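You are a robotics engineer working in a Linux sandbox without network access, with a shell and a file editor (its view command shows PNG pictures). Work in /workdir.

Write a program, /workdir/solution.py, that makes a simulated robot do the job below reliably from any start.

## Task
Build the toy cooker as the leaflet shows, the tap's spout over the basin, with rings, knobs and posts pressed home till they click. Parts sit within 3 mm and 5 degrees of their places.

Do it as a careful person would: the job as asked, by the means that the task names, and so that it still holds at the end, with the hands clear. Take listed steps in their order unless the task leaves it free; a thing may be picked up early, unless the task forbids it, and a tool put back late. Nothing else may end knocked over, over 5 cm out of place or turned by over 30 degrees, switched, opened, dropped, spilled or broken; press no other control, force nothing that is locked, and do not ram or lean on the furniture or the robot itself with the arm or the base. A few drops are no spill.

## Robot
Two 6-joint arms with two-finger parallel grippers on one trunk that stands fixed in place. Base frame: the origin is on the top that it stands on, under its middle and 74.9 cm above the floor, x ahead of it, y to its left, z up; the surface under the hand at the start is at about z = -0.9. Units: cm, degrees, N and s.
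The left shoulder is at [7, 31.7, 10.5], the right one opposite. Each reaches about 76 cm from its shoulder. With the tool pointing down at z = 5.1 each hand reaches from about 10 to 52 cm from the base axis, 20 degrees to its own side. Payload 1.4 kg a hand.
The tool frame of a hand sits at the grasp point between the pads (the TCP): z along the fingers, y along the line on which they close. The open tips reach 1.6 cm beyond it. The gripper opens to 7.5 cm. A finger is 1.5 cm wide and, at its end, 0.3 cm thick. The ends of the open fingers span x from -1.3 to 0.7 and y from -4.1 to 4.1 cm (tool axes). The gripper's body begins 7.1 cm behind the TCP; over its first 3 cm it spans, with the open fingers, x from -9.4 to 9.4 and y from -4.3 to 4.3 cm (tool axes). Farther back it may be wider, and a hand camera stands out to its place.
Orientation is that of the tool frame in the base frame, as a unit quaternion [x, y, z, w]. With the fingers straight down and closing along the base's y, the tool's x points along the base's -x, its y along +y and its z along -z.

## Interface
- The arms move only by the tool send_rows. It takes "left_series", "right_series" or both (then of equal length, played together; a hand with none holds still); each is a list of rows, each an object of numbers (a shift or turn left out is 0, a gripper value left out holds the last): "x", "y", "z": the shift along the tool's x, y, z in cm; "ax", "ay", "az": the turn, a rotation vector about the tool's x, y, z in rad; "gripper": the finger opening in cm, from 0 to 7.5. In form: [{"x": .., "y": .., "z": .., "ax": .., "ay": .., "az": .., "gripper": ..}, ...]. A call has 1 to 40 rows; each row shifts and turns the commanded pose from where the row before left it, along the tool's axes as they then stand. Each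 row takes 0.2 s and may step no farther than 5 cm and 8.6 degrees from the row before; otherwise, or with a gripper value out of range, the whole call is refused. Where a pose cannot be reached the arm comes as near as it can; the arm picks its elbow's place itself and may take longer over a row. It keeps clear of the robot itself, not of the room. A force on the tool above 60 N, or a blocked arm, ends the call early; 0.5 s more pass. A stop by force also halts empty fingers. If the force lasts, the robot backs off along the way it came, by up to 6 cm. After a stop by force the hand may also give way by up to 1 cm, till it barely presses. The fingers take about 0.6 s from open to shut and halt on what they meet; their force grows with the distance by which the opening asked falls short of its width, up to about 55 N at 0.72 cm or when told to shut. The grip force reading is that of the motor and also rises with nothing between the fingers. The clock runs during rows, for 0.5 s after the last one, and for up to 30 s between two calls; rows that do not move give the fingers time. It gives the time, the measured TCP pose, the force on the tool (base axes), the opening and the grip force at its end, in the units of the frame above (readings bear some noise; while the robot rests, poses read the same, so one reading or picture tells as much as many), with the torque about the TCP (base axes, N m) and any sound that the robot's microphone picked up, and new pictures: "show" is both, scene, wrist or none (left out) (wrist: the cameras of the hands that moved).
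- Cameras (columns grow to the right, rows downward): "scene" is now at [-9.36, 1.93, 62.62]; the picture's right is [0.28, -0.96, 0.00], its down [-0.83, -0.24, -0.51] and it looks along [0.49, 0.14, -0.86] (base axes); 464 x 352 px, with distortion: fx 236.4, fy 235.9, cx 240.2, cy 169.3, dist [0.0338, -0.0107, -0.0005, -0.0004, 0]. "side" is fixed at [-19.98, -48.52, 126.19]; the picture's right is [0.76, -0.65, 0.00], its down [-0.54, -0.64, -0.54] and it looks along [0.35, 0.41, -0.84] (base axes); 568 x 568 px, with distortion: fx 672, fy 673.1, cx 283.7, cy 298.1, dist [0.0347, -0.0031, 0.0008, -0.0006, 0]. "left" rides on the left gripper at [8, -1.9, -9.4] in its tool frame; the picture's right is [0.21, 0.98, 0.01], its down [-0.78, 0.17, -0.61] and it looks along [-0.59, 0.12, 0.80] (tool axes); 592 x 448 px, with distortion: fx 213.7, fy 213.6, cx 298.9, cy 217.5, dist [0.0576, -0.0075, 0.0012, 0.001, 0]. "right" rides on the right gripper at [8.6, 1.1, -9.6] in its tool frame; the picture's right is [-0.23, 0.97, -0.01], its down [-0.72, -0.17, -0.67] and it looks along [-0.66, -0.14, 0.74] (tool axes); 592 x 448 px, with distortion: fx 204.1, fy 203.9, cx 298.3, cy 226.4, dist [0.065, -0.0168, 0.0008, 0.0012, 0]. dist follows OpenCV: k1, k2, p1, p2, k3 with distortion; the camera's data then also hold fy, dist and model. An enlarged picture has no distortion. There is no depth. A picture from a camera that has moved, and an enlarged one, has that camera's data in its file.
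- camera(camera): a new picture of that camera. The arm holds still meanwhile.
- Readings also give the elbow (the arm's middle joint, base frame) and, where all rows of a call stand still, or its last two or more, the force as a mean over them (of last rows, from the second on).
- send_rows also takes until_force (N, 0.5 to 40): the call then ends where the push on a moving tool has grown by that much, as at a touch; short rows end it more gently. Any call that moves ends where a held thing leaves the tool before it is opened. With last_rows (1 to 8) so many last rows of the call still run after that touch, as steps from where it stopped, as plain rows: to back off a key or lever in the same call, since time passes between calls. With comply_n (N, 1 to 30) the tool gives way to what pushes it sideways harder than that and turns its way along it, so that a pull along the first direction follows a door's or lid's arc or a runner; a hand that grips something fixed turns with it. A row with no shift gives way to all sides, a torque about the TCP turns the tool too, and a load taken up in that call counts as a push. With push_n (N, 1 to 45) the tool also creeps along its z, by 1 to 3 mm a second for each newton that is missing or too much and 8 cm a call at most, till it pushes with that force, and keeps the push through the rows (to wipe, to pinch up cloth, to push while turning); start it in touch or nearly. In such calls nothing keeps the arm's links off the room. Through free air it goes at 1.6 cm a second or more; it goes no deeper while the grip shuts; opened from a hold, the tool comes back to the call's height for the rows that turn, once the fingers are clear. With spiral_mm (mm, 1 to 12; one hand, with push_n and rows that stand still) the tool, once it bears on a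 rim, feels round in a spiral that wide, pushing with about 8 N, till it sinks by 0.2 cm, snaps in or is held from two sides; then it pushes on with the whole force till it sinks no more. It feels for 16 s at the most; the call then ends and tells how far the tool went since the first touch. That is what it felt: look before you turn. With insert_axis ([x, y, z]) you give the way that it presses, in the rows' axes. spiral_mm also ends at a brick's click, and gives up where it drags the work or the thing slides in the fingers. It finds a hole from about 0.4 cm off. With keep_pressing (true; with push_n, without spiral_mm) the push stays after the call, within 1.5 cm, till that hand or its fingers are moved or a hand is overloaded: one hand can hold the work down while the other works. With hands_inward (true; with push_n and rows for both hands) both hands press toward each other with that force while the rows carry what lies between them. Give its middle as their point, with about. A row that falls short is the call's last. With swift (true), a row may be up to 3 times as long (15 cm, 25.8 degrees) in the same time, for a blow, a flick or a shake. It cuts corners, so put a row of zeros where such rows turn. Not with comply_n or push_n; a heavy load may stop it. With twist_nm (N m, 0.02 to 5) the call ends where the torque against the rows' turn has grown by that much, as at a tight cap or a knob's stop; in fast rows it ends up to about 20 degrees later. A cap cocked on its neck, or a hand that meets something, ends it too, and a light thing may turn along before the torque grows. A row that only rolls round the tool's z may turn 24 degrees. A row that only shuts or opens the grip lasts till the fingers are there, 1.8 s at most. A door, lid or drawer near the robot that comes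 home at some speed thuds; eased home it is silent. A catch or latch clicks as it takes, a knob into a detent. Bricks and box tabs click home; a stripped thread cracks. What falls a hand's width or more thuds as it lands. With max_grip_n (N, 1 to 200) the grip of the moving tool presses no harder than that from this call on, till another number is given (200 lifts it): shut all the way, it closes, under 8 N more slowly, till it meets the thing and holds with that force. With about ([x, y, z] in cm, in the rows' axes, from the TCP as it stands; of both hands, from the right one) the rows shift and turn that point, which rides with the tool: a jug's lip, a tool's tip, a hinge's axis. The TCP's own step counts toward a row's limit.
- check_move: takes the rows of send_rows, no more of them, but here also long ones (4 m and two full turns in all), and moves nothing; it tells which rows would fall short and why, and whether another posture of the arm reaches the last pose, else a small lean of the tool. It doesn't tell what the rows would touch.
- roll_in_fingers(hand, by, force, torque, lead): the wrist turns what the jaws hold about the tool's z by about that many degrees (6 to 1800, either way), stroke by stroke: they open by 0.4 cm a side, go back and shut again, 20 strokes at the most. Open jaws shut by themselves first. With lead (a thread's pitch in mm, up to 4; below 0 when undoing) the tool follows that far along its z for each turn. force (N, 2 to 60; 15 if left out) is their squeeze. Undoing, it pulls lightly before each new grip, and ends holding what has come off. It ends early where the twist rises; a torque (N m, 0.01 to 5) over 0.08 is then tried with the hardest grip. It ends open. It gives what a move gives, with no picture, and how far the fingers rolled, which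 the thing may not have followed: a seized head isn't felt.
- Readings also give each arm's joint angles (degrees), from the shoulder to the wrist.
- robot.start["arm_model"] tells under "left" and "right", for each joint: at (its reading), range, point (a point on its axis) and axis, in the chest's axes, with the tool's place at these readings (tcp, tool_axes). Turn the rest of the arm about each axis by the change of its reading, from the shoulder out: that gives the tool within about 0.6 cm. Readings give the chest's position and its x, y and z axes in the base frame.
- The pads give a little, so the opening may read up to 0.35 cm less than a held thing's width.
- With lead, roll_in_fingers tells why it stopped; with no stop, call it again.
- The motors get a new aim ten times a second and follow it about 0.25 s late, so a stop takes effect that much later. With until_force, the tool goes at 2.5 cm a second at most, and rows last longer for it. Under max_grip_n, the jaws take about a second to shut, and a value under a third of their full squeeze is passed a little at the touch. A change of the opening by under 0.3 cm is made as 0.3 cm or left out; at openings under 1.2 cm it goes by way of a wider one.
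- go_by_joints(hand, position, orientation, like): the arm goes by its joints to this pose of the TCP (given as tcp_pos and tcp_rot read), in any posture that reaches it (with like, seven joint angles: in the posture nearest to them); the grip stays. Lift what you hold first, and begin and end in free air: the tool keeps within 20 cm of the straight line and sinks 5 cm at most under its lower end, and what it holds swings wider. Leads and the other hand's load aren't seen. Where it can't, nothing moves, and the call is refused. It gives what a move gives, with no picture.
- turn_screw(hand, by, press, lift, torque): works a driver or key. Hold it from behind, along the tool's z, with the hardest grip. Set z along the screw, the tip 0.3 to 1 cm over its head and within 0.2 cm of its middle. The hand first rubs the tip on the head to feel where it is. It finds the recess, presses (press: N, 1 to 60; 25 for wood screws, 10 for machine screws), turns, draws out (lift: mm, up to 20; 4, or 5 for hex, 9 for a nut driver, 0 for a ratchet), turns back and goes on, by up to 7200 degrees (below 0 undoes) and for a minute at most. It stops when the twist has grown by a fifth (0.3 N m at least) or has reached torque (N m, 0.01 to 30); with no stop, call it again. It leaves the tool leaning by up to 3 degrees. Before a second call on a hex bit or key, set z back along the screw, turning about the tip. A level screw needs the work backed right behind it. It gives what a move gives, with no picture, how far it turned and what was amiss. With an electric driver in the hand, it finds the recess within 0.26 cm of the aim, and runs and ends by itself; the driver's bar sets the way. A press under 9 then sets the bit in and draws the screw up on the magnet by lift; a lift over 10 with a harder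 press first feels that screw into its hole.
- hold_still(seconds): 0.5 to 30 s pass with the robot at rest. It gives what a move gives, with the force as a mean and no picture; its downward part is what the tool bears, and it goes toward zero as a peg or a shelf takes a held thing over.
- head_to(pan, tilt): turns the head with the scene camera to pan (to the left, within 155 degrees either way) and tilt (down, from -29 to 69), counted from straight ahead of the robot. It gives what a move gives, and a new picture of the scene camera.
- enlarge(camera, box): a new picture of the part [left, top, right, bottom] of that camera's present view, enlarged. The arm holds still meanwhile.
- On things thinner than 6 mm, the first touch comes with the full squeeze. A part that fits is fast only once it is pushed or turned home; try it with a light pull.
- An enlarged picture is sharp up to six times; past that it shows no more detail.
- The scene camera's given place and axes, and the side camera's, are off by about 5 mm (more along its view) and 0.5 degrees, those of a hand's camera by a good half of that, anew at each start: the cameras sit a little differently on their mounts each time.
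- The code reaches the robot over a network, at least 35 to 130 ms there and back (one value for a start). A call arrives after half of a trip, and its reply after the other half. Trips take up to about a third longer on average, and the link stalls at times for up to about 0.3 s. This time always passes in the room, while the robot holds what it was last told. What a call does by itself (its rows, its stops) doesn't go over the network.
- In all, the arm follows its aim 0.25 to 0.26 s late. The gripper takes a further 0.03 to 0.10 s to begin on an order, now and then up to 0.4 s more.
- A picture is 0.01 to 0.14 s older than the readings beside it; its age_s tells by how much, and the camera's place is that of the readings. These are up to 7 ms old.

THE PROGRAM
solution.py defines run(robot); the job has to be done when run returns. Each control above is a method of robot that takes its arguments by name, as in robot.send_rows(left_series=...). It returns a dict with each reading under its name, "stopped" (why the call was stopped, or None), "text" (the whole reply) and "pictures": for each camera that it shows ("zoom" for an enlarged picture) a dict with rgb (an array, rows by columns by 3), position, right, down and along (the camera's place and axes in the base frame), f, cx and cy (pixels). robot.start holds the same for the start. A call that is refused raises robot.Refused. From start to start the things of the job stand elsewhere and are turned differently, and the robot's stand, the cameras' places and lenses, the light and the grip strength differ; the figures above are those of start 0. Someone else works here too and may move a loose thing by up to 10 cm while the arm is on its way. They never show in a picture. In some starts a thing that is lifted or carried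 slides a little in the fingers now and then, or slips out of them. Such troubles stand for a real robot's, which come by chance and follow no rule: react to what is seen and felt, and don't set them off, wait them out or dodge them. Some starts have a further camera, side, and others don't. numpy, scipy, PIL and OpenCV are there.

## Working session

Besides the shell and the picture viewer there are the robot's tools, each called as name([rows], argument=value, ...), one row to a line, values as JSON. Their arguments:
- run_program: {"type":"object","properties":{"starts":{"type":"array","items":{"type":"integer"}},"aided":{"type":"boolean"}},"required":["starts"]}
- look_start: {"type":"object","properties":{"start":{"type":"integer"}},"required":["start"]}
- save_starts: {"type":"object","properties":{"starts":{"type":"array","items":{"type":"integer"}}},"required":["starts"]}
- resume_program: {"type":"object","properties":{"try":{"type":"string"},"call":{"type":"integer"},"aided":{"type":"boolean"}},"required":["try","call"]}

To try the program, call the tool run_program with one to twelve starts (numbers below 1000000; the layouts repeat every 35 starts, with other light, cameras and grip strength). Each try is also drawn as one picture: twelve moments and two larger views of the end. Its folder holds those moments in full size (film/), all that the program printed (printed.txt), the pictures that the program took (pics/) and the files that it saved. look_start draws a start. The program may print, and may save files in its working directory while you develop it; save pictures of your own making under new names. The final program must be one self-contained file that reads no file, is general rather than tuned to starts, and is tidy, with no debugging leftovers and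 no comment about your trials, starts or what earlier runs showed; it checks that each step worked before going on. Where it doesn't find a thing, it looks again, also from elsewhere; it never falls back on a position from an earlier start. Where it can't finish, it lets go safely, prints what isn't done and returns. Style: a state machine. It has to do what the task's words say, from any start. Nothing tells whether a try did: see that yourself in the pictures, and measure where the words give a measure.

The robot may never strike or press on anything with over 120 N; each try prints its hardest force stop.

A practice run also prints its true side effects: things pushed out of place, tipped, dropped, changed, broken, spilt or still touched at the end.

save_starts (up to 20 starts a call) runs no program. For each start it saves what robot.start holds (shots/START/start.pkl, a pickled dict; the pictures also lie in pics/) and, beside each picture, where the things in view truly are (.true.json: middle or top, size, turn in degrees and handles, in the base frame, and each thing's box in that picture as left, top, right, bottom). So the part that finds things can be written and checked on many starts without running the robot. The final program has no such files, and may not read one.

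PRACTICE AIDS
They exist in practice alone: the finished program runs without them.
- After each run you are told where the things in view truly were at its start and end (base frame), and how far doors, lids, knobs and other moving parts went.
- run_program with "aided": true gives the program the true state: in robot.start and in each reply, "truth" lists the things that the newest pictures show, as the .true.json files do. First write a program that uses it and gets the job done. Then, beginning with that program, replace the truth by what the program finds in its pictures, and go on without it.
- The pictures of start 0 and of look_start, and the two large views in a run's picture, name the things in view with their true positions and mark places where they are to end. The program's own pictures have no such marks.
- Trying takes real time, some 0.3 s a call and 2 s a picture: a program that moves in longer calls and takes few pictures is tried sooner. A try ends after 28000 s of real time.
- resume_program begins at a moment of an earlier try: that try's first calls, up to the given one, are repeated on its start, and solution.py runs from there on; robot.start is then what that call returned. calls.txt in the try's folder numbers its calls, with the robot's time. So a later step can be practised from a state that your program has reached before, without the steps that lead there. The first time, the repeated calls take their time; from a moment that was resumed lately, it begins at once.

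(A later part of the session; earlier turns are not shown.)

```bash
cd /workdir && cat src/e_plan.py
```

```text
# ---------------------------------------------------------------- room and planning

class Thing:
    """One object of the toy; place is "table", "rest", "socket", "hand", "home", or None if it is not known."""

    def __init__(self, kind, pose, place="table"):
        self.kind, self.pose, self.place = kind, pose, place
        self.clicked, self.origin = False, None         # origin is the spot from which it was last taken
        self.showing = 0                                # how well the head has seen it at home
        self.shunned = Counter()                        # how often each arm and grasp has failed with it

    @property
    def corners(self):
        return carry(self.pose, self.kind.corners)

    @property
    def middle(self):
        return carry(self.pose, self.kind.middle[None])[0]


def set_down(group, pose):
    """Moves a group of things as one, so that the first has this pose."""
    change = pose @ inverse(group[0].pose)
    for thing in group:
        thing.pose = change @ thing.pose
    return group


def copy_at(group, pose):
    return set_down([Thing(thing.kind, thing.pose, thing.place) for thing in group], pose)


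def box_distance(points, boxes):
    out = np.full(points.shape[:-1], np.inf)
    for middle, half in boxes:
        beyond = abs(points - middle) - half
        out = np.minimum(out, length(np.maximum(beyond, 0)) + np.minimum(beyond.max(-1), 0))
    return out


class Room:
    """Everything that an arm must keep clear of."""
    CORNER, CELLS = np.array([-40.0, -100.0, 0.0]), (135, 200, 40)      # the 1 cm grid of the fixed things
    FAR = 12.0

    def __init__(self):
        self.table, self.arms, self.edges = -0.4, [], np.zeros((0, 3))
        self.things, self.missing = [], []              # the things whose places are known, and groups of the others
        self.set_clutter(np.zeros(self.CELLS[:2]))

    def other(self, arm):
        return self.arms[arm is self.arms[0]]

    def named(self, name):
        return [thing for thing in self.things if thing.kind.name == name]

    def at(self, *places):
        return [thing for thing in self.things if thing.place in places]

    @property
    def block(self):
        if not self.named("block"):
            raise Trouble("the block is not to be seen")
        return self.named("block")[0]

    def group(self, thing):
        """A thing on the table with the parts that stand in it."""
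        return [thing] + self.at(*{"block": ("home", "socket"), "rest": ("rest",)}.get(thing.kind.name, ()))

    def lose(self, group):
        self.things = [thing for thing in self.things if thing not in group]
        self.missing.append(group)

    @staticmethod
    def lift_for(thing):
        """How far a part has to go straight up to come free."""
        return {"table": 2.0, "rest": 2.2, "socket": thing.kind.entry + 1}[thing.place]

    def set_clutter(self, heights):
        """Takes the height of whatever else stands on each cell of the table."""
        self.heights = heights  #D
        free = np.arange(self.CELLS[2]) + 1 > heights[:, :, None]
        self.clutter = np.full(self.CELLS, self.FAR, np.float32)
        if not free.all():
            self.clutter[:] = np.minimum(ndimage.distance_transform_edt(free) - 0.5, self.FAR)

    def inset(self, points):
        """How far points lie inside the table's edges."""
        return np.min(-(points[..., :2] @ self.edges[:, :2].T + self.edges[:, 2]), -1, initial=99)

    def concealed(self, points, eyes):
        """Which points the robot's feet or one of the large things hide from the eyes."""
        out = hidden(points, eyes, [prism(np.array(middle), np.array(half)) for middle, half in ROBOT_BOXES[:6]])
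        for thing in self.at("table", "rest", "home"):
            if thing.kind.radius > 6:
                view = inverse(thing.pose)
                out |= hidden(carry(view, points), carry(view, eyes), thing.kind.solids[:1])
        return out

    def distance(self, points, skip=()):
        out = np.minimum(points[..., 2] - self.table, self.FAR)
        cells = np.moveaxis(points - self.CORNER - (0, 0, self.table), -1, 0)
        out = np.minimum(out, ndimage.map_coordinates(self.clutter, cells, order=1, mode="nearest"))
        for edge in self.edges[self.edges[:, 0] > 0.4]:                 # a wall may rise from any edge ahead
            out = np.minimum(out, -(points[..., :2] @ edge[:2] + edge[2]))
        for thing in self.things:
            if thing.place != "hand" and thing not in skip:
                near = length(points - thing.middle) < thing.kind.radius + self.FAR
                out[near] = np.minimum(out[near], box_distance(carry(inverse(thing.pose), points[near]),
                                                               thing.kind.boxes))
        return out

    def clearances(self, arm, q, opening, skip=(), loaded=False):
        """The room that an arm has in the postures q[n, 6] from things, the trunk, itself and the other arm."""
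        centres, radii = arm.balls(q, opening, loaded)
        things = self.distance(centres, skip) - radii
        things[:, :4] += 0.45                                           # the fingertips work close to things
        trunk = np.full(things.shape, self.FAR)
        trunk[:, :-9] = box_distance(centres[:, :-9], ROBOT_BOXES[:4])
        close = length(centres[..., :2] - (-8, 0)) < 24
        trunk[close] = np.minimum(trunk[close], box_distance(centres[close], ROBOT_BOXES[4:]))
        trunk = (trunk - radii).min(1)
        close = trunk < 6
        read = carry(tool_at(arm.given_base, q[close] - arm.offsets),
                     arm.open_hand(np.broadcast_to(opening, close.shape)[close]))
        guarded = np.minimum(box_distance(read, GUARDED_BOXES) - GUARD_ROOM, box_distance(read, ROBOT_BOXES[4:6]) - 0.7)
        trunk[close] = np.minimum(trunk[close], (guarded - arm.hand[:, 3]).min(1))
        own = length(centres[:, 8:-9:2, None] - centres[:, None, -4:]) - radii[8:-9:2, None] - radii[-4:] + 1
        wrist = centres[:, -11, :2] - arm.base[:2, 3]                   # must stay ahead of the first joint's axis
        ahead = wrist[:, 0] * np.cos(q[:, 0]) + wrist[:, 1] * np.sin(q[:, 0])
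        other, apart = self.other(arm), np.full(things.shape, 2 * self.FAR)
        there, sizes = other.balls(other.q[None], other.opening, True)
        close = ((centres > there.min(1) - self.FAR) & (centres < there.max(1) + self.FAR)).all(2)
        apart[close] = (cdist(centres[close], there[0]) - sizes).min(1)
        return np.array([things.min(1), trunk, own.min((1, 2)), 4 * (ahead - 6), (apart - radii).min(1) - 3])

    def clearance(self, arm, q, opening, skip=(), loaded=False):
        return self.clearances(arm, q, opening, skip, loaded).min(0)

    def path(self, arm, goal, margin=2.5):
        """Free lines of postures that lead from the arm's own to the goal, with the hand as low as may be."""
        ends = np.array([arm.aim, goal])
        room = self.clearances(arm, ends, arm.opening, loaded=True)[:, None] - 0.15
        tips = tool_at(arm.base, ends)[:, :3, 3]

        def free(q):
            away = length(tool_at(arm.base, q)[:, None, :3, 3] - tips)
            needed = np.minimum(margin, (room + 0.15 * away).min(2))
            return all((self.clearances(arm, q[i::3], arm.opening, loaded=True) >= needed[:, i::3]).all()
                       for i in range(3))

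        def line(a, b):
            return np.linspace(a, b, int(abs(b - a).max() / (2 * DEG)) + 12)

        straight, (low, high) = tool_at(arm.base, line(*ends)), arm.limits(0.5 * DEG)
        shares = np.linspace(0, 1, len(straight))
        for hump in (0, 2, 4, 7, 10, 14, 19):
            heights = tips[0, 2] + shares * (tips[1, 2] - tips[0, 2]) + hump * (1 - (2 * shares - 1) ** 8)
            q = np.clip(joints_for(arm.base, shift(z=(heights - straight[:, 2, 3]).clip(0)) @ straight),
                        np.minimum(low, ends.min(0)), np.maximum(high, ends.max(0)))
            if (abs(np.diff([ends[0], *q, goal], axis=0)) < 12 * DEG).all() and free(q):
                return [q]
        trees = [[[end]] for end in ends]                               # free ways that lead off from either end
        for attempt in range(800):
            tree, others, margin = trees[attempt % 2], trees[1 - attempt % 2], 0.999 * margin
            way = tree[RANDOM.integers(len(tree)) if attempt > 12 else 0]
            via = way[-1] + min(0.05 * attempt + 0.1, RANDOM.uniform(0, 0.7)) * (STOWED - way[-1]) * (0, 1, 1, 1, 0, 0)
            via += RANDOM.uniform(0, min(attempt / 30, 1.5)) * RANDOM.normal(0, (0.25, 0.2, 0.25, 0.3, 0.2, 0.4))
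            way = way + [np.clip(via, low, high)]
            if free(line(*way[-2:])):
                tree.append(way)
                for onward in sorted(others, key=lambda onward: length(onward[-1] - way[-1]))[:2]:
                    if free(line(way[-1], onward[-1])):
                        way = (way + onward[::-1])[::1 - 2 * (attempt % 2)]
                        for i in range(len(way) - 2, 0, -1):
                            if free(line(way[i - 1], way[i + 1])):
                                del way[i]
                        return [line(a, b) for a, b in zip(way, way[1:])]
        raise Trouble(f"no free way for the {arm.side} arm")


Spot = namedtuple("Spot", "pose place lift")
Move = namedtuple("Move", "arm grasp source target")
Table = namedtuple("Table", "spot costs poses")


def jaw_room(kind, grasp, taking):
    """The opening of the jaws before they take a part, or after they let it go."""
    return np.minimum(kind.widths[grasp] + (2.4 if taking else 1.0), WIDEST)


def seat(kind, block_pose, place):
    return Spot(block_pose @ shift(*np.array(place) * kind.scale), "home", kind.entry + 1.1)


def reach_costs(arm, q):
    """A cost for each posture that grows near the joints' ends and with a stretched arm; inf if it is out."""
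    q, (low, high) = np.nan_to_num(q), arm.limits()
    spare = np.minimum(q - low, high - q).min(-1)
    costs = 1.5 * ramp(spare, 12 * DEG, 0) ** 2 + ramp(q[..., 2], 65 * DEG, 35 * DEG) + 0.12 * q[..., 5] ** 2
    return np.where((spare > 2.5 * DEG) & (q[..., 2] > 33 * DEG), costs + 0.3 * q[..., 4] ** 2, np.inf)


def allot(parts, goals, way):
    """Shares like parts out among their goals; gives the part for the first goal and its way (the cost first)."""
    ways = {(part, i): way(part, goal) for part in parts for i, goal in enumerate(goals[:len(parts)])}
    order = min(itertools.permutations(parts),
                key=lambda order: sum(min(ways[part, i][0], 30 if i else 99) for i, part in enumerate(order)))
    return order[0], ways[order[0], 0]


class Planner:
    """Chooses arms and grasps, and places to put a part down between two grasps."""

    def __init__(self, room):
        self.room = room

    def posture_costs(self, arm, tools, opening, skip=()):
        """A cost for each tool pose that grows near the joints' ends and near obstacles; inf if it is out."""
        q = joints_for(arm.base, tools)
        costs = reach_costs(arm, q)
        ok = np.isfinite(costs)
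        if ok.any():
            room = self.room.clearance(arm, q[ok], np.broadcast_to(opening, ok.shape)[ok], skip)
            costs[ok] += np.where(room > 0.35, 1.2 * ramp(room, 1.8, 0.6) + 3 * ramp(room, 0.65, 0.35), np.inf)
        return costs

    def table(self, thing, spot, taking):
        """For each arm and grasp the cost of working at a spot, and the twin of the spot's pose that gives it."""
        kind, costs, poses = thing.kind, [], []
        twins, grasps = spot.pose @ kind.twins, np.arange(len(kind.grasps))
        tools = twins[:, None] @ kind.grasps
        low = shift(z=kind.drop * (spot.place == "home")) @ tools
        opening = np.broadcast_to(jaw_room(kind, grasps, taking), tools.shape[:2])
        for arm in self.room.arms:
            cost = np.where(arm.fits(kind) & (tools[..., 2, 2] < 0.1), 0.0, np.inf)
            for stage in (shift(z=spot.lift + 0.5) @ tools, low, low @ shift(z=-4), shift(z=spot.lift / 2) @ low):
                left = np.isfinite(cost)
                cost[left] = np.maximum(cost[left], self.posture_costs(arm, stage[left], opening[left], [thing]))
            cost += RANDOM.uniform(0, min(sum(thing.shunned.values()), 3), (len(twins), 1))
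            costs.append(cost.min(0))
            poses.append(twins[cost.argmin(0)])
        return Table(spot, np.array(costs), np.array(poses))

    def best_move(self, thing, source, target):
        costs = source.costs + target.costs[:, thing.kind.settles] + thing.kind.costs
        for (arm, grasp), count in thing.shunned.items():
            costs[self.room.arms.index(arm), grasp] += 1.5 * count
        arm, grasp = np.unravel_index(costs.argmin(), costs.shape)
        return costs[arm, grasp], Move(self.room.arms[arm], grasp, source.poses[arm, grasp],
                                       target.spot._replace(pose=target.poses[arm, grasp]))

    def table_spots(self, thing, count, keep_off=()):
        """Ways to put a part down on free places of the table that lie well within reach."""
        room, kind = self.room, thing.kind
        points = grid(np.arange(11, 56, 3), np.arange(-57, 66, 3), [room.table + 1.0])
        around = points[:, None] + grid(*[np.linspace(-1, 1, 7) * (kind.radius + 1.5)] * 2, [0])
        space = np.minimum(room.distance(around, [thing]), box_distance(around, ROBOT_BOXES))
        for other in keep_off:
            space = np.minimum(space, box_distance(carry(inverse(other.pose), around), other.kind.boxes) - 2)
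        reach = np.array([length(points[:, :2] - base[:2]) for base in ARM_BASES.values()])
        costs = (abs(reach - 32).max(0) / 12 + ramp(reach.min(0), 26, 16) * 4 + length(points - thing.middle) / 25
                 - room.distance(points + (0, 0, 6), [thing]))
        costs[(space.min(1) < 0.95) | (room.inset(points) < kind.radius + 6)] = np.inf
        spots = []
        for _ in range(count):
            if np.isfinite(costs).any():
                point = points[costs.argmin()]
                costs[length(points - point) < 11] = np.inf
                for lie in kind.lies:
                    if kind.round or lie[2, :3] @ thing.pose[2, :3] > 0.9 or (kind.name, thing.place) == ("tap", "hand"):
                        yaws = [0] if kind.round and abs(lie[2, 2]) > 0.9 else np.arange(0, 360, 30) * DEG
                        spots += [Spot(shift(*point[:2], room.table) @ turn(Z, yaw) @ lie, "table", 2.0)
                                  for yaw in yaws[:len(yaws) // (1 if kind.round else len(kind.twins))]]
        return spots

    def taking(self, thing):
        if thing.place == "hand":
            costs = np.full((2, len(thing.kind.grasps)), np.inf)
            for arm, row in zip(self.room.arms, costs):
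                if arm.load is thing:
                    row[arm.grasp] = 0
            return Table(None, costs, np.tile(thing.pose, costs.shape + (1, 1)))
        return self.table(thing, Spot(thing.pose, thing.place, self.room.lift_for(thing)), True)

    def route(self, thing, goal):
        """The cost and the first move of the best way to bring a part to its goal; the cost is inf without one.

        On the way the part may be put down on the table, and the tap in its socket turned the wrong way.
        """
        start, end = self.taking(thing), self.table(thing, goal, False)
        best = self.best_move(thing, start, end)
        if best[0] > 7 and thing.place != "rest" and np.isfinite(start.costs).any() and np.isfinite(end.costs).any():
            lying = [self.table(thing, spot, True) for spot in self.table_spots(thing, 6 * (thing.place == "table"))]
            halts = [self.table(thing, goal._replace(pose=goal.pose @ turn(Z, angle * DEG), place="socket"), False)
                     for angle in (90, 180, 270) if thing.kind.name == "tap"]
            halts = [halt for halt in halts if max(gap(halt.spot.pose, thing.pose)) > 0.7]
            onward = [(0, end)] + [(self.best_move(thing, halt, end)[0] + 3, halt) for halt in halts]
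            for table in lying + halts:
                cost, move = self.best_move(thing, start, table)
                cost += 3 + min(more + self.best_move(thing, table, to)[0] for more, to in onward)
                if cost < best[0]:
                    best = cost, move
        return best

    def way_aside(self, thing, keep_off):
        """The cost and the move that put a part down clear of other things."""
        start = self.taking(thing)
        return min((self.best_move(thing, start, self.table(thing, spot, True))
                    for spot in self.table_spots(thing, 5, keep_off)), key=lambda way: way[0], default=(np.inf, None))

    def pressing(self, arm, thing):
        """The pose in which shut fingers best touch the top of a part, a wide one at its high side; or None."""
        x, _, z = thing.kind.corners.max(0)
        slope = thing.pose[2, :2] * (1, thing.kind.round)
        off_middle = x > 2 and (length(slope) * x > 0.12 or thing.kind.name == "basin")
        top = shift(*(thing.pose @ shift(*0.87 * x * off_middle * unit(slope), z))[:3, 3])
        swings, tilts = grid(np.arange(0, 360, 15), np.arange(0, 51, 10)).T * DEG
        tools = top @ turn(Z, swings) @ turn(Y, -tilts) @ POINTING_DOWN @ shift(-0.6 * (tilts > 0), 0, -FINGER_TIP)
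        costs = 2 * tilts + np.maximum(*[self.posture_costs(arm, shift(z=z) @ tools, 0.0, [thing]) for z in (2, -0.5)])
        return tools[costs.argmin()] if np.isfinite(costs).any() else None

    def lookouts(self, arm, points, reach, count):
        """Postures well clear of everything, the places of the hand's camera in them, and which points it sees."""
        q = RANDOM.uniform(*arm.limits(6 * DEG), (count, 6))
        toward = points[RANDOM.integers(len(points), size=count)] - ARM_BASES[arm.side]
        q[:, 0] = np.arctan2(toward[:, 1], toward[:, 0]) + RANDOM.uniform(-0.9, 0.9, count)
        q[:, 1:3] = RANDOM.uniform((-25 * DEG, 45 * DEG), (65 * DEG, 150 * DEG), (count, 2))
        q[:, 4] *= 0.6
        tools = tool_at(arm.base, q)
        q = q[(tools[:, 2, 2] < -0.35) & (tools[:, 2, 3] > 9) & (abs(q[:, 0]) < 110 * DEG)]
        eyes = tool_at(arm.base, q) @ arm.mount
        there, away = carry(inverse(eyes), points), eyes[:, None, :3, 3] - points
        seen = (arm.lens.holds(arm.lens.project(there), 15) & (there[..., 1] < 0.15 * there[..., 2])
                & (length(away) < reach) & (away[..., 2] > 0.38 * length(away)))
        keep = np.argsort(-seen.sum(1))[:1500]
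        keep = keep[self.room.clearance(arm, q[keep], WIDEST) > 6]
        q, eyes, seen = q[keep], eyes[keep, :3, 3], seen[keep]
        rows, columns = seen.nonzero()
        seen[rows, columns] = ~self.room.concealed(points[columns], eyes[rows])
        return q, eyes, seen

    # -- where the block should stand

    def open_step(self, steps):
        """The loose parts and the free seats of the kind that the first of these steps is about."""
        loose = [thing for thing in self.room.named(steps[0][0]) if thing.place != "home"]
        return loose, [seat(loose[0].kind, self.room.block.pose, place) for name, place in steps
                       if loose and name == steps[0][0]]

    def rough_route(self, thing, goal):
        """A quick guess at the cost of a route."""
        start, end = self.taking(thing), self.table(thing, goal, False)
        relayed = np.inf if thing.place == "rest" else (end.costs + thing.kind.costs).min() + start.costs.min() + 3
        return min(self.best_move(thing, start, end)[0], relayed), end

    def building_cost(self, block, pose, steps, aside=()):
        """How hard the remaining steps would be with the block at this pose; 30 counts for one out of reach."""
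        before = [(thing, thing.pose, thing.place) for thing in self.room.things]
        total, block.pose = 0, pose
        for i, (name, _) in enumerate(steps):
            loose, goals = self.open_step(steps[i:])
            if loose:
                thing, (cost, end) = allot(loose, goals, self.rough_route)
                cost = (end.costs + thing.kind.costs).min() + 3 if thing in aside else cost
                total += min(cost * (2 if name in ("post", "board", "plank") else 1), 30)
                thing.pose, thing.place = goals[0].pose, "home"
        for thing, old_pose, old_place in before:
            thing.pose, thing.place = old_pose, old_place
        return total

    def rough_costs(self, poses, steps):
        """A quick guess of building_cost for many poses, from the reach for the high parts alone."""
        total = np.zeros(len(poses))
        for name, place in steps:
            for thing in [t for t in self.room.things if t.kind.name == name and t.place == "rest"][:1]:
                kind, start, best = thing.kind, self.taking(thing), np.full(len(poses), 15.0)
                goal = seat(kind, np.eye(4), place)
                for arm, costs in zip(self.room.arms, start.costs + kind.costs):
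                    easy = np.argsort(costs)[:min(40, np.isfinite(costs).sum())]
                    tools = (shift(z=goal.lift + 0.5) @ goal.pose @ kind.twins)[:, None] @ kind.grasps[easy]
                    cost = costs[easy] + reach_costs(arm, joints_for(arm.base, poses[:, None, None] @ tools))
                    best = np.minimum(best, cost.min((1, 2), initial=np.inf))
                total += 2 * best
        return total

    def drag(self, block, pose):
        """The cost, arm and grasp to slide the block to a pose, and the loose parts that lie in its way."""
        room, kind = self.room, block.kind
        way = blend(block.pose, pose, np.linspace(0, 1, 7))
        light = [t for t in room.things if t.place == "table" and t.kind.entry]
        rim = carry(way, kind.points[kind.points[:, 2] == 0][:120:2] - (0, 0, 3))
        space = np.minimum(room.distance(rim, light + [block]), box_distance(rim, ROBOT_BOXES)).min(1)
        if (space < np.minimum(2.3, space[0] - 0.2 + 0.5 * np.arange(7))).any() or room.inset(rim).min() < 2:
            return np.inf, None, None, []
        aside = []
        for thing in light:
            space = box_distance(carry(inverse(way) @ thing.pose, thing.kind.balls[:, :3]), kind.boxes[:1]).min(1)
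            if (space < np.minimum(3.5, space[0] - 0.2 + 0.5 * np.arange(7))).any():
                aside.append(thing)
        if not all(np.isfinite(self.taking(thing).costs).any() for thing in aside):
            return np.inf, None, None, []
        tools = np.concatenate([way[::2], shift(z=4) @ way[::6]])[:, None] @ kind.grasps
        costs = np.array([self.posture_costs(arm, tools, WIDEST, [block] + aside).max(0) + kind.costs
                          for arm in room.arms])
        arm, grasp = np.unravel_index(costs.argmin(), costs.shape)
        return costs.min() + 3 * len(aside), room.arms[arm], grasp, aside

    def better_stand(self, block, steps):
        """A pose to which it pays to slide the block, or None if it stands well enough."""
        now = self.building_cost(block, block.pose, steps)
        moves = grid(np.arange(-16, 13, 4), np.arange(-16, 17, 4), np.arange(-75, 76, 15))
        poses = shift(moves[:, 0], moves[:, 1]) @ block.pose @ turn(Z, moves[:, 2] * DEG)
        effort = 6 + 0.25 * length(moves[:, :2]) + 0.05 * abs(moves[:, 2])
        best, tried = (now, None), 0
        if now > 42:
            order = effort + self.rough_costs(poses, steps)
            for i in np.argsort(order):
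                if tried < (5 if best[0] < 60 else 16) and np.isfinite(order[i]):
                    cost, _, _, aside = self.drag(block, poses[i])
                    if np.isfinite(cost):
                        tried += 1
                        order[length((moves - moves[i]) / (4, 4, 15)) < 1.8] = np.inf
                        cost += effort[i] + self.building_cost(block, poses[i], steps, aside)
                        if cost < best[0]:
                            best = cost, poses[i]
        return best[1]
```

```bash
cd /workdir && cat src/d_arm.py; cat treg.py
```

```text
# ---------------------------------------------------------------- the head and the arms

class Camera:
    """What the head and the hands share; both tell the true pose of their camera from the one that is given."""

    def __init__(self, robot, room, name):
        self.robot, self.room, self.name = robot, room, name
        self.lens = Lens(robot.start["pictures"][name])
        self.mount_error = np.zeros(6)
        self.slack = np.zeros(6)                        # where each joint lies in its backlash, from -1 to 1

    def develop(self, data):
        pose = self.true_pose(given_pose(data), self.slack)
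        view = inverse(pose)
        hulls = [carry(view, np.add(middle, half * CUBE)) for middle, half in ROBOT_BOXES[:6]]
        balls = [np.c_[carry(view, MAST_BALLS[:, :3]), MAST_BALLS[:, 3]]]
        for arm in self.room.arms:
            centres, radii = arm.balls(arm.q[None], arm.opening)
            balls.append(np.c_[carry(view, centres[0]), radii + 0.3][-7 if arm is self else 0:])
            hulls += [carry(inverse(self.mount) if arm is self else view @ arm.tool, hull)
                      for hull in hand_hulls(arm.opening)]
        return Picture(data, pose, hulls, np.vstack(balls))

    def look(self):
        return self.develop(self.robot.camera(camera=self.name)["pictures"][self.name])

    def zoom(self, points, margin):
        """An enlarged picture of these points with a margin (cm) round them."""
        there = carry(inverse(self.pose), points)
        there = there[there[:, 2] > min(2, there[:, 2].max() - 1)]
        pixels = self.lens.project(there[:, None] + margin * halo(there)).reshape(-1, 2).clip(0, self.lens.size)
        size = np.clip(np.ptp(pixels, axis=0), self.lens.size[0] / 7, self.lens.size)
        low = np.clip((pixels.min(0) + pixels.max(0) - size) / 2, 0, self.lens.size - size)
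        reply = self.robot.enlarge(camera=self.name, box=[int(v) for v in (*low, *(low + size))])
        return self.develop(reply["pictures"]["zoom"])


class Head(Camera):
    def __init__(self, robot, room):
        super().__init__(robot, room, "scene")
        self.base, self.given = np.eye(4), given_pose(robot.start["pictures"]["scene"])

    @property
    def pose(self):
        return self.true_pose(self.given, self.slack)

    def true_pose(self, given, _slack):
        return self.base @ given @ twist(self.mount_error)

    def turn_to(self, pan, tilt):
        data = self.robot.head_to(pan=float(pan), tilt=float(tilt))["pictures"]["scene"]
        self.given = given_pose(data)
        return self.develop(data)

    def look_round(self, pans=(50, -50, 5)):
        return [self.turn_to(pan, 56) for pan in pans]

    @staticmethod
    def angles_for(point, aside):
        """The pan and tilt, in degrees, that look past a point by that much."""
        x, y, z = point - NECK
        return (np.degrees([np.arctan2(y, x), np.arctan2(-z, np.hypot(x, y))]) + aside).clip((-150, 0), (150, 68))

    def zoom(self, points, margin):
        """Turns first if the points are out of view, or show better past the arms from another angle."""
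        angles = self.angles_for(points.mean(0), grid((0, 15, -15, 30, -30, 45, -45, 60, -60), (0, 15)))
        poses = [self.pose, *shift(*NECK) @ turn(Z, angles[:, 0] * DEG) @ turn(Y, angles[:, 1] * DEG) @ NECK_TO_EYE]
        centres, radii = (np.concatenate(column, -2 + i) for i, column in
                          enumerate(zip(*[arm.balls(arm.q[None], arm.opening) for arm in self.room.arms])))
        shares = []
        for view in inverse(np.array(poses)):
            there = carry(view, points)
            shares.append((self.lens.holds(self.lens.project(there), 6 + 3 * margin)
                           & ~behind_balls(there, carry(view, centres[0]), radii + 1)).mean())
        if max(shares) > shares[0] + 0.1:
            self.turn_to(*angles[np.argmax(shares) - 1])
        return super().zoom(points, margin)


class Arm(Camera):
    """An arm with its hand and camera. Poses and joint angles are the true ones unless called read or given."""

    def __init__(self, robot, room, side):
        super().__init__(robot, room, side)
        self.side = side
        self.load = self.grasp = self.grip = self.held_at = None        # what it holds, how, where, and at what opening
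        self.base = self.given_base = shift(*ARM_BASES[side])
        self.offsets, self.sag, self.backlash, self.read_q = np.zeros(6), SAG, BACKLASH, np.zeros(6)
        self.read(robot.start)
        self.command = self.read_q                      # the posture of the commanded pose
        self.aim, self.lead = self.q, np.zeros(6)       # the posture wanted, and by how much the command leads it
        self.given_mount = inverse(tool_at(self.base, self.read_q)) @ given_pose(robot.start["pictures"][side])
        self.hand, self.clicks = hand_balls(self.given_mount[:3, 3]), 0

    # -- where it is

    def read(self, reply):
        pose = shift(*reply[self.side + "_tcp_pos"])
        pose[:3, :3] = Rotation.from_quat(reply[self.side + "_tcp_rot"]).as_matrix()
        read_q = joints_for(self.given_base, pose)
        self.slack = np.clip(self.slack - (read_q - self.read_q) / (self.backlash + 1e-6), -1, 1)
        self.read_q, self.opening, self.reply = read_q, reply[self.side + "_grip_width"], reply

    def as_true(self, read_q, slack=0):
        return read_q + self.offsets + self.sag * own_weight(read_q) + self.backlash * slack

    def as_read(self, q):
        guess = 2 * q - self.as_true(q)
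        return guess + q - self.as_true(guess)

    @property
    def q(self):
        return self.as_true(self.read_q, self.slack)

    @property
    def tool(self):
        return tool_at(self.base, self.q)

    @property
    def target(self):
        return tool_at(self.base, self.aim)

    @property
    def stowed(self):
        return abs(self.aim - STOWED).max() < 8 * DEG

    @property
    def force(self):
        return np.array(self.reply[self.side + "_contact_force"])

    @property
    def mount(self):
        return self.given_mount @ twist(self.mount_error)

    @property
    def pose(self):
        return self.tool @ self.mount

    def true_pose(self, given, slack):
        read_q = joints_for(self.given_base, given @ inverse(self.given_mount))
        return tool_at(self.base, self.as_true(read_q, slack)) @ self.mount

    def limits(self, margin=0.0):
        return JOINT_LOW + self.offsets + margin, JOINT_HIGH + self.offsets - margin

    def open_hand(self, opening):
        """The centres of the hand's balls in the tool frame, for one or many openings."""
        return self.hand[:, :3] + np.multiply.outer(np.multiply.outer(opening / 2, self.hand[:, 4]), (0, 1, 0))

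    def balls(self, q, opening, loaded=False):
        """Centres and radii of balls that cover the hand, what it holds, and the links, in postures q[n, 6]."""
        frames = links(self.base, q)
        groups = [(frames[-1], self.open_hand(opening), self.hand[:, 3])]
        if loaded and self.load:
            groups.append((frames[-1] @ self.grip, self.load.kind.balls[:, :3], self.load.kind.balls[:, 3]))
        groups += [(frames[link], balls[:, :3], balls[:, 3]) for link, balls in LINK_BALLS.items()]
        return (np.concatenate([carry(frame, centres) for frame, centres, _ in groups], 1),
                np.concatenate([radii for _, _, radii in groups]))

    def fits(self, kind):
        """Which grasps keep all of the hand but its pads clear of the part."""
        room = box_distance(carry(kind.grasps, self.open_hand(kind.widths + 1.6)), kind.boxes) - self.hand[:, 3]
        return (room > np.where(self.hand[:, 4] == 0, 0.6, 0.1)).all(1)

    def way_up(self, tool, height):
        """Postures that lift the fingertips straight up from a pose; the hand tips where the wrist needs it."""
        way, tilt, (low, high) = [joints_for(self.base, tool)], 0.0, self.limits(1.5 * DEG)
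        hinge = shift(*(tool @ shift(z=FINGER_TIP))[:3, 3]) @ turn(Z, way[0][0])
        for z in np.arange(0.5, height + 0.01, 0.5):
            tilts = tilt + np.array([0, 0.5, -0.5, 1, -1, 1.5, -1.5, 2, -2, 3, -3, 5, -5, 8, -8]) * DEG
            q = np.nan_to_num(joints_for(self.base, shift(z=z) @ hinge @ turn(Y, tilts) @ inverse(hinge) @ tool))
            good = np.flatnonzero(((q > low) & (q < high)).all(1) & (q[:, 2] > 25 * DEG))
            if len(good) == 0:
                break
            tilt = tilts[good[0]]
            way.append(q[good[0]])
        return np.array(way)

    # -- moving it

    def call(self, rows, **options):
        reply = self.robot.send_rows(**{self.side + "_series": rows}, **options)
        for arm in self.room.arms:
            arm.read(reply)
        self.clicks += any(word in str(self.reply.get("heard")) for word in ("snap", "click"))
        if self.load:
            self.load.pose = self.tool @ self.grip

    def pick_up(self, thing, grasp, grip):
        self.load, self.grasp, self.grip, self.held_at, thing.place = thing, grasp, grip, self.opening, "hand"

    @property
    def has_lost_load(self):
        return self.load is not None and self.opening < max(self.held_at - 0.8, self.held_at / 2)

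    def send(self, commands):
        """Takes the commanded pose through these read postures, one a row."""
        commands = np.vstack([self.command, commands])
        poses = tool_at(self.given_base, commands)
        self.call([dict(zip(("x", "y", "z", "ax", "ay", "az"), map(float, step)))
                   for step in untwist(inverse(poses[:-1]) @ poses[1:])])
        self.command = commands[-1]
        if self.reply["stopped"] or self.has_lost_load:
            passed = np.linspace(commands[:-1], commands[1:], 9).reshape(-1, 6)
            reset = "is now the measured" in self.reply["text"]
            self.command = self.read_q if reset else passed[length(passed - self.read_q).argmin()]
            self.aim, self.lead = self.as_true(self.command), np.zeros(6)
            raise Trouble(self.reply["stopped"] or f"the {self.load.kind.name} has slipped out of the fingers")
        short = re.search(r"short by ([\d.]+) cm and ([\d.]+)", self.reply["text"])
        if short and float(short[1]) + float(short[2]) / 10 > 0.55:
            raise Trouble(f"the {self.side} arm has fallen short of its aim")

    def follow(self, way, pace, lead=None):
        """Moves the aim along a line of postures, easing in and out, by at most that pace (cm a row)."""
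        if not np.isfinite(way).all():
            raise Trouble(f"out of the {self.side} arm's reach")
        leads = np.linspace(self.lead, self.lead if lead is None else lead, len(way) + 1)[1:]
        line = np.vstack([self.command, np.clip(self.as_read(way) + leads, JOINT_LOW, JOINT_HIGH)])
        poses = tool_at(self.given_base, line)
        distances, angles = gap(poses[:-1], poses[1:])
        gone = np.r_[0, np.cumsum(np.max([distances, 34 * angles, 28 * abs(np.diff(line, axis=0)).max(1)], 0) + 1e-6)]
        calls = int(gone[-1] / pace / 36) + 1
        count = int(min(gone[-1] / pace / calls + 4, 2 * gone[-1] / pace + 2))
        speeds = np.minimum(np.minimum(np.arange(count), np.arange(count)[::-1]) + 1, 4)
        for call in range(calls):
            along = gone[-1] * (call + np.cumsum(speeds) / speeds.sum()) / calls
            self.send(np.transpose([np.interp(along, gone, joint) for joint in line.T]))
        self.aim, self.lead = way[-1], leads[-1]

    def swing(self, way):
        self.follow(way[1:], 2.6 if self.load else 4.0, np.zeros(6))

    def travel(self, q, margin=2.5):
        """Goes to a posture by a way that keeps clear of everything."""
        if not np.isfinite(q).all():
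            raise Trouble(f"out of the {self.side} arm's reach")
        if abs(q - self.aim).max() > 0.5 * DEG:
            for way in self.room.path(self, q, margin):
                self.swing(way)

    def hover(self, tool, height=10.0):
        """Travels to a place above a pose where the hand is well clear of everything."""
        way = self.way_up(tool, height)
        room = self.room.clearances(self, np.nan_to_num(way), self.opening, loaded=True)[0]
        self.travel(way[(np.minimum(room, 3) - 0.01 * abs(np.arange(len(way)) - 3)).argmax()])

    def descend(self, tool):
        """Comes down on a pose from above."""
        self.follow(self.way_up(tool, self.target[2, 3] - tool[2, 3])[::-1], 1.0)

    def rise(self, height):
        self.follow(self.way_up(self.target, height), 1.5)

    def slide(self, tool, pace=1.0):
        """Takes the tool straight to a pose."""
        self.follow(joints_for(self.base, blend(self.target, tool, np.linspace(0, 1, 13)[1:])), pace)

    def lean(self, lead, pace=1.0):
        """Changes by how much the command leads the aim."""
        self.follow(np.tile(self.aim, (12, 1)), pace, lead)

    def settle(self, within, tries):
        """Makes up for what the soft joints lag behind."""
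        for _ in range(tries):
            distance, angle = gap(self.tool, self.target)
            if distance + 3 * angle > within:
                self.lean(np.clip(self.lead + self.aim - self.q, -4 * DEG, 4 * DEG))

    def stray(self):
        """The change of posture that would undo what the tool has turned and gone sideways from its aim."""
        return joints_for(self.base, shift(z=self.tool[2, 3] - self.target[2, 3]) @ self.target) - self.q

    def step_down(self, depth):
        self.follow(joints_for(self.base, shift(z=-depth) @ self.target)[None], 0.6, self.lead + 0.8 * self.stray())

    @property
    def held_up(self):
        """By how much something keeps the tool above its aim."""
        return self.tool[2, 3] - self.target[2, 3]

    def bear_down(self, point, most):
        """Leads the soft joints so that they press straight down at a point, harder and harder, till a click."""
        clicks = self.clicks
        for force in np.arange(most % 6 + 6, most + 1, 6):
            more = np.clip(self.force + (0, 0, -force), (-3, -3, -9), 3) * (0.4, 0.4, 1)
            lead = self.lead + joint_torques(links(self.base, self.q), point, more) / STIFFNESS
            if self.clicks > clicks or length(self.as_read(self.aim) + lead - self.read_q) > 21 * DEG:
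                break
            self.lean(lead, 0.6)
            note("  push", force, self.force, self.reply[self.side + "_moment"], self.clicks - clicks, "%.1f" % (length(lead) / DEG))  #D

    def haul(self, tools, lift):
        """Drags a heavy thing through these poses, bearing some of its weight (N); the joints' lag is made up for."""
        self.lean(self.lead + joint_torques(links(self.base, self.q), self.tool[:3, 3], (0, 0, lift)) / STIFFNESS, 0.6)
        for q in joints_for(self.base, tools):
            lead = self.lead + 0.7 * (self.aim - self.q)
            if length(q + lead - self.q) > 23 * DEG:
                break
            self.follow(np.linspace(self.aim, q, 4)[1:], 0.8, lead)
            note("  haul", untwist(inverse(self.target) @ self.tool) / np.repeat((1, DEG), 3), "%.1f" % (length(lead) / DEG), self.opening, self.force)  #D

    def relax(self):
        """Takes the place where the tool has got to as its aim, so that it pushes no more."""
        for _ in range(2):
            self.follow(np.linspace(self.aim, self.q, 12), 1.5, np.zeros(6))

    def set_jaws(self, opening, force=200):
        self.call([{"gripper": float(np.clip(opening, 0, WIDEST))}, {"x": 0.0}], max_grip_n=force)

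    def resync(self):
        """Makes sure, in free air, that the robot has the commanded pose where this program thinks it is."""
        pose = tool_at(self.given_base, self.command)
        self.read(self.robot.go_by_joints(hand=self.side, position=pose[:3, 3].tolist(),
                                          orientation=Rotation.from_matrix(pose[:3, :3]).as_quat().tolist(),
                                          like=list(self.reply[self.side + "_joint angles"])))
"""treg.py run what(locate|measure) [filter]: redo recorded fits with the current code"""
from fd import *
import re
def redo(R,c,what):
    a=c
    while R.L[a-1-R.base][0] in ('camera','enlarge','head_to'): a-=1
    job=R.job(a-1); pics=[R.pic(i,job) for i in range(a,c+1) if R.L[i-R.base][0]!='head_to']
    arm=[x for x in job.room.arms if x.side==R.L[a-R.base][1]['camera']][0]; o=job.room.other(arm)
    if len(pics)==4: o.aim=o.q
    if arm.load: arm.load.pose=arm.tool@arm.grip
    q=list(pics)
    for cam in job.room.arms+[job.head]: cam.look=cam.zoom=lambda *x:q.pop(0)
    out=[]; G['note']=lambda *x:out.append(' '.join(map(str,x))); G['overlay']=lambda fit,name:setattr(job,'fit',fit)
    try:
        if what=='locate': job.handling.locate(arm,job.room.block if job.state.name=='ARRANGE' else job.thing)
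        else: job.handling.measure(arm,job.thing,job.on_block)
    except G['Trouble'] as e: out.append('TROUBLE '+str(e))
    return job,out
short=lambda s:re.sub(r' +',' ',s.replace('locate','').replace('measure',''))
if __name__=='__main__':
  for d in sorted(glob.glob('/workdir/runs/%s*'%sys.argv[1])):
    R=Run(d); old={}
    for l in open(d+'/notes.txt'):
        w=l.split()
        if len(w)>2 and w[2]==sys.argv[2] and re.search((sys.argv[3:]or[''])[0],l): old.setdefault(int(w[0][1:]),[]).append(' '.join(w[3:8]))
    for c in old:
        job,out=redo(R,c,sys.argv[2]); print(d[-2:],c,job.thing and job.thing.kind.name,old[c][0],'=>',short(' | '.join(out)),flush=True)
```

```bash
cd /workdir && cat src/c_vision.py
```

```text
# ---------------------------------------------------------------- pictures

class Lens:
    def __init__(self, data):
        self.focal = np.array([data["f"], data.get("fy", data["f"])])
        self.centre = np.array([data["cx"], data["cy"]]) - 0.5
        self.warp = np.array(data.get("dist", np.zeros(5)), float)
        self.size = np.array(data["rgb"].shape[1::-1])

    def project(self, points):
        """The pixels of points that are given in the camera's frame."""
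        u = points[..., :2] / np.maximum(points[..., 2:], 0.3)
        if self.warp.any():
            k1, k2, p1, p2 = self.warp[:4]
            r2 = np.minimum(u[..., :1] ** 2 + u[..., 1:] ** 2, 3.5)
            u = u * (1 + r2 * (k1 + r2 * k2) + 2 * np.clip(u @ [[p2], [p1]], -0.01, 0.01)) + r2 * (p2, p1)
        return u * self.focal + self.centre

    def holds(self, pixels, border=3):
        return ((pixels > border) & (pixels < self.size - 1 - border)).all(-1)


def given_pose(data):
    u, _, v = np.linalg.svd(np.array([data["right"], data["down"], data["along"]]).T)
    pose = shift(*data["position"])
    pose[:3, :3] = u @ v
    return pose


def hidden(points, eye, solids, slack=0.04):
    """Which points lie behind one of the convex solids."""
    out = np.zeros(len(points), bool)
    for planes in solids:
        height = points @ planes[:, :3].T + planes[:, 3] + slack
        climb = (eye - points) @ planes[:, :3].T + 1e-9
        share = -height / climb
        out |= np.where(climb < 0, share, 0).max(1).clip(0) < np.where(climb > 0, share, 1).min(1).clip(None, 1)
    return out


def behind_balls(points, centres, radii):
    """Which points, seen from the origin, lie behind one of the balls."""
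    along = (unit(points) @ centres.T).clip(0, length(points)[:, None])
    return (length(unit(points)[:, None] * along[..., None] - centres) < radii).any(1)


def lookup(image, pixels):
    """The values at the nearest pixels; zero beyond the border."""
    columns, rows = np.moveaxis((pixels + 1.5).clip(0, np.add(image.shape[:-3:-1], -1)).astype(int), -1, 0)
    return image[..., rows, columns]


class Picture(Lens):
    """One picture; pose is that of its camera as far as it is known, and the robot's bulk is in the camera's frame."""

    def __init__(self, data, pose, hulls, balls):
        super().__init__(data)
        self.rgb, self.pose, self.hulls, self.balls = data["rgb"], pose, hulls, balls
        self.given = given_pose(data)
        self.solids = [ConvexHull(hull).equations for hull in hulls]
        self.maps = {}

    def pixels(self, points):
        return self.project(carry(inverse(self.pose), points))

    def behind_robot(self, points):
        """Which points, given in the camera's frame, the robot hides."""
        return behind_balls(points, self.balls[:, :3], self.balls[:, 3]) | hidden(points, np.zeros(3), self.solids)

    def covered(self, things, grow=0.0):
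        """Which pixels show the robot or one of the things."""
        out, view = np.zeros(self.size[::-1], np.uint8), inverse(self.pose)
        shapes = self.hulls + [carry(view @ thing.pose, middle + (half + grow) * CUBE)
                               for thing in things for middle, half in thing.kind.boxes]
        for centre, radius in zip(self.balls[:, :3], self.balls[:, 3]):
            shapes.append(centre + halo(centre) * (radius + grow))
        for corners in shapes:
            if corners[:, 2].min() > 1:
                cv2.fillConvexPoly(out, cv2.convexHull(np.round(self.project(corners)).astype(np.int32)), 1)
        return out > 0

    def strange(self, things):
        """Which pixels show neither the table, nor the robot, nor one of the things, with a blank border for lookup."""
        mask = (self.colour("table")[1:-1, 1:-1] < 0.2) & ~self.covered(things, 0.9)
        return np.pad(cv2.morphologyEx(mask.astype(np.uint8), cv2.MORPH_OPEN, np.ones((5, 5))), 1)

    def colour(self, name):
        """How much each pixel has that colour, from 0 to 1, with a blank border for lookup."""
        if "table" not in self.maps:
            red, green, blue = np.log(cv2.GaussianBlur(self.rgb, (0, 0), 0.7) + np.float32(10)).transpose(2, 0, 1)
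            a, b, v = red - green, blue - green, (red + green + blue) / 3
            greens = ((a < -0.07) & (b < -0.04) & (b > -0.5) & (v > 3.8))[::3, ::3]
            usual = [np.median(np.append(m[::3, ::3][greens], [typical] * 200))
                     for m, typical in ((a, -0.22), (b, -0.22), (v, 4.7))]
            da, db, dv = a - usual[0], b - usual[1], v - usual[2]
            table = ramp(np.hypot(da, db / 1.4), 0.12, 0.07) * ramp(dv, -0.85, -0.6) * ramp(dv, 0.5, 0.35)
            pale = ramp(a, 0.24, 0.14) * ramp(b, -0.36, -0.26) * ramp(b, 0.16, 0.08)
            self.maps.update({key: np.pad(value.astype(np.float32), 1) for key, value in dict(
                table=table, red=ramp(a, 0.38, 0.62), blue=ramp(b - a, 0.25, 0.45) * ramp(b, 0.04, 0.16),
                wood=ramp(a, -0.03, 0.04) * ramp(a, 0.6, 0.45) * ramp(a - b, 0.12, 0.3),
                striped=np.maximum(ramp(a, 0.12, 0.4), 0.8 * ramp(dv, -0.5, -0.8)),
                grey=pale * ramp(da, 0.04, 0.12) * ramp(dv, -0.6, -0.3),
                metal=pale * np.maximum(ramp(da, 0.03, 0.12), ramp(abs(dv), 0.3, 0.6)),
                teal=ramp(a, -0.03, -0.1) * ramp(db - da, 0.04, 0.09) * ramp(dv, -0.25, -0.05)).items()})
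        return self.maps[name]

    def edges(self, level):
        """The strength of edges across eight directions in the picture halved that many times."""
        if level not in self.maps:
            image = self.rgb.astype(np.float32)
            for _ in range(level):
                image = cv2.pyrDown(image)
            image = cv2.GaussianBlur(image, (0, 0), 1.1)
            dx, dy = (cv2.Sobel(image, cv2.CV_32F, *d) / (image.mean(2, keepdims=True) + 40) for d in ((1, 0), (0, 1)))
            xx, xy, yy = ((p * q).sum(2) for p, q in ((dx, dx), (dx, dy), (dy, dy)))
            across = np.array([np.sqrt(abs(np.cos(a) ** 2 * xx + np.sin(2 * a) * xy + np.sin(a) ** 2 * yy))
                               for a in np.arange(8) * np.pi / 8], np.float32)
            sharp = np.maximum(across - np.roll(across, 4, 0), 0)
            self.maps[level] = np.pad(sharp / (sharp + 0.3), ((0, 0), (1, 1), (1, 1)))
        return self.maps[level]

    def seek(self, pixels, normals, reach):
        """How far the next edge lies along each normal, and how clear and square to it that is, from 0 to 1."""
        if "light" not in self.maps:
            self.maps["light"] = cv2.GaussianBlur((self.rgb / np.float32(255)) ** 2.2, (0, 0), 0.7)
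        steps = np.arange(-int(reach.max()) - 2, int(reach.max()) + 3)
        lines = [(pixels + aside * normals[:, ::-1] * (1, -1))[:, None] + steps[:, None] * normals[:, None]
                 for aside in (-2, 0, 2)]
        lines = np.array([cv2.remap(self.maps["light"], line.astype(np.float32), None, cv2.INTER_CUBIC,
                                    borderMode=cv2.BORDER_REPLICATE) for line in lines]).clip(0)
        rises = lines[:, :, 2:] - lines[:, :, :-2]
        slope, shade = length(rises.mean(0)), lines.mean(0) ** 0.45
        before, at, after = slope[:, :-2], slope[:, 1:-1], slope[:, 2:]
        skew = length(lines[0] - lines[2])[:, 2:-2] / (2 * at + 1e-6)
        contrast = length(shade[:, 3:-1] - shade[:, 1:-3]) / (shade[:, 2:-2].mean(2) + 0.16)
        contrast = np.minimum(contrast, 0.25) * ramp(skew, 0.65, 0.25)
        near = np.exp(-(steps[2:-2] / reach[:, None]) ** 2) * (abs(steps[2:-2]) <= reach[:, None])
        merit = np.where((at >= before) & (at > after), contrast * near, 0)
        best = np.arange(len(pixels)), merit.argmax(1)
        fine = (before - after)[best] / np.minimum(2 * (before - 2 * at + after)[best], -1e-9)
        return steps[2:-2][best[1]] + fine.clip(-0.5, 0.5), ramp(contrast[best], 0.025, 0.11) * (merit[best] > 0)


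def halo(toward, count=12):
    """Unit vectors all round a line of sight."""
    first = unit(np.cross(toward, (0.13, 0.99, 0.01)))[..., None, :]
    angles = np.arange(count)[:, None] * 2 * np.pi / count
    return np.cos(angles) * first + np.sin(angles) * np.cross(unit(toward)[..., None, :], first)


def colour_match(picture, kind, seen, colours=None):
    """How well the colours on and round a part suit it at the poses seen[...] in the camera's frame."""
    colours, middle = picture.colour(kind.colour) if colours is None else colours, carry(seen, kind.middle[None])
    inside = lookup(colours, picture.project(carry(seen, kind.skin))).mean(-1)
    around = middle + 1.1 * kind.radius * halo(middle[..., 0, :]) if kind.radius < 6 else carry(seen, kind.skirt)
    return inside - lookup(colours, picture.project(around)).sum(-1) / max(around.shape[-2], 1)


# ---------------------------------------------------------------- fitting outlines to pictures

class Play:
    """How things or cameras may be off together: the spreads of shifts along, and turns about, a frame's axes."""

    def __init__(self, members, frame, shifts, degrees):
        self.members, self.frame = members, frame
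        self.spreads = np.r_[np.broadcast_to(shifts, 3), np.broadcast_to(degrees, 3) * DEG]


class Fit:
    """Moves things and cameras within their plays till the things' outlines lie on the edges in the pictures."""

    def __init__(self, pictures, things, plays, others=()):
        self.pictures, self.things, self.plays = pictures, things, plays
        self.others = things + [thing for thing in others if thing not in things]
        self.start = {member: member.pose for member in pictures + things + sum((p.members for p in plays), [])}
        self.free = np.concatenate([play.spreads for play in plays]) > 0
        self.values = np.zeros(len(self.free))          # in units of the spreads
        self.knowledge, self.matches = None, {}

    def pose_of(self, member, values):
        pose = self.start[member]
        for i, play in list(enumerate(self.plays))[::-1]:
            if member in play.members:
                pose = play.frame @ twist(values[..., 6 * i:6 * i + 6] * play.spreads) @ inverse(play.frame) @ pose
        return np.broadcast_to(pose, values.shape[:-1] + (4, 4))

    def seen(self, picture, thing, values):
        return inverse(self.pose_of(picture, values)) @ self.pose_of(thing, values)

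    def adopt(self, values):
        self.values = values
        for member in self.start:
            member.pose = np.array(self.pose_of(member, values))

    def undo(self):
        """Puts everything back, and gives the values that it had been fitted to."""
        values = self.values
        self.adopt(0 * values)
        return values

    def sights(self, things, most):
        """For each picture and thing, the points of its outline in view and the edge's normals in the picture."""
        for picture, thing in itertools.product(self.pictures, things):
            seen = inverse(picture.pose) @ thing.pose
            points, directions = thing.kind.outline(inverse(seen)[:3, 3])
            there = carry(seen, points)
            pixels = picture.project(there)
            along = picture.project(carry(seen, points + 0.01 * directions)) - pixels
            keep = np.flatnonzero(picture.holds(pixels) & (there[:, 2] > 2)
                                  & (length(along) * there[:, 2] > 0.002 * picture.focal[0]))
            keep = keep[~picture.behind_robot(there[keep])]
            for other in self.others:
                view = inverse(other.pose) @ picture.pose
                if length(other.middle - thing.middle) < other.kind.radius + thing.kind.radius + 15:
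                    keep = keep[~hidden(carry(view, there[keep]), view[:3, 3], other.kind.solids)]
            keep = keep[::len(keep) // most + 1]
            if len(keep) > 3:
                yield picture, thing, points[keep], unit(along[keep, ::-1] * (1, -1))

    def search(self, things, rounds=8, count=400):
        """Tries poses of things at random, ever closer round the best ones; cameras go by the fit's first thing."""
        leaders = things + self.pictures * (self.things[0] in things)
        moved = np.repeat([play.members[0] in leaders for play in self.plays], 6)
        spread, mean = np.diag(1.0 * (self.free & moved)), self.values
        for i in range(rounds):
            self.adopt(mean)
            trials = mean + RANDOM.normal(size=(count * (2 if i == 0 else 1), len(mean))) @ spread
            scores = -(trials ** 2).sum(1) / 2
            sights = list(self.sights(things, 130))
            for picture, thing, points, normals in sights:
                seen = self.seen(picture, thing, trials)
                pixels = picture.project(carry(seen, points))
                scatter = np.median(length(pixels[:40] - pixels[:40].mean(0)))
                across = np.ptp(np.median(pixels[:40], 0), axis=0).max()
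                level = int(np.clip(np.log2(min(scatter / 2.5, across / 14) + 1e-3), 0, 3))
                edges = picture.edges(level)
                ways = np.round(np.arctan2(normals[:, 1], normals[:, 0]) * 8 / np.pi).astype(int) % 8
                columns, rows = (pixels / 2 ** level + 1.5).clip(0, np.add(edges.shape[:0:-1], -1)).astype(int).T
                match = edges[ways[:, None], rows, columns].mean(0)
                match += 0.5 * colour_match(picture, thing.kind, seen)
                scores += 90 * match * min(len(points) / 40, 1) / len(sights) ** 0.5
            best = trials[np.argsort(-scores)[:count // 16]]
            weights = np.linspace(1, 0.1, len(best))
            mean = weights @ best / weights.sum()
            variances, axes = np.linalg.eigh(0.85 * np.cov(best.T) + 0.15 * spread.T @ spread)
            spread = (axes * np.sqrt(variances.clip(0))).T
        self.adopt(mean)
        return self

    def polish(self, reach=0.25, rounds=6):
        """Draws each outline to the edges that lie within reach (cm) of it."""
        nudges = np.vstack([0 * self.values, 1e-3 * np.eye(len(self.values))])
        for i in range(rounds):
            if i % 3 == 0:
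                sights = list(self.sights(self.things, 400))
            rows, misses, weights, owners = [np.zeros((0, len(self.values)))], [[]], [[]], []
            for picture, thing, points, normals in sights:
                there = carry(self.seen(picture, thing, self.values + nudges), points)
                pixels, per_cm = picture.project(there), picture.focal[0] / there[0, :, 2]
                offsets, clear = picture.seek(pixels[0], normals, np.clip(reach * 0.7 ** i * per_cm, 2, 14))
                noise = np.hypot(0.6, 0.025 * per_cm)
                rows.append(((pixels[1:] - pixels[0]) * normals).sum(-1).T * 1e3 / noise[:, None])
                misses.append(offsets / noise)
                weights.append(clear)
                owners += [thing] * len(points)
            rows, misses, weights = np.vstack(rows), np.concatenate(misses), np.concatenate(weights)
            step = 0 * self.values
            for slack in np.array([3, 2, 1.3, 1]) * max(2 * 0.7 ** i, 0.8):
                trust = weights / (1 + ((misses - rows @ step) / slack) ** 2) ** 2
                self.knowledge = 0.4 * rows.T @ (trust[:, None] * rows)
                pull = 0.4 * rows.T @ (trust * misses) - self.values
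                step = np.linalg.solve(self.knowledge + np.eye(len(step)), pull)
            self.adopt(self.values + step)
        met = weights * np.exp(-(misses - rows @ step) ** 2 / 2)
        self.matches = {thing: met[[owner is thing for owner in owners]] for thing in self.things}
        return self

    def quality(self, thing):
        """The share of a thing's outline in view that lies on edges; small where little of it shows."""
        return self.matches[thing].sum() / (len(self.matches[thing]) + 8) / thing.kind.contrast

    def colour(self, thing):
        return max(colour_match(picture, thing.kind, inverse(picture.pose) @ thing.pose) for picture in self.pictures)
```

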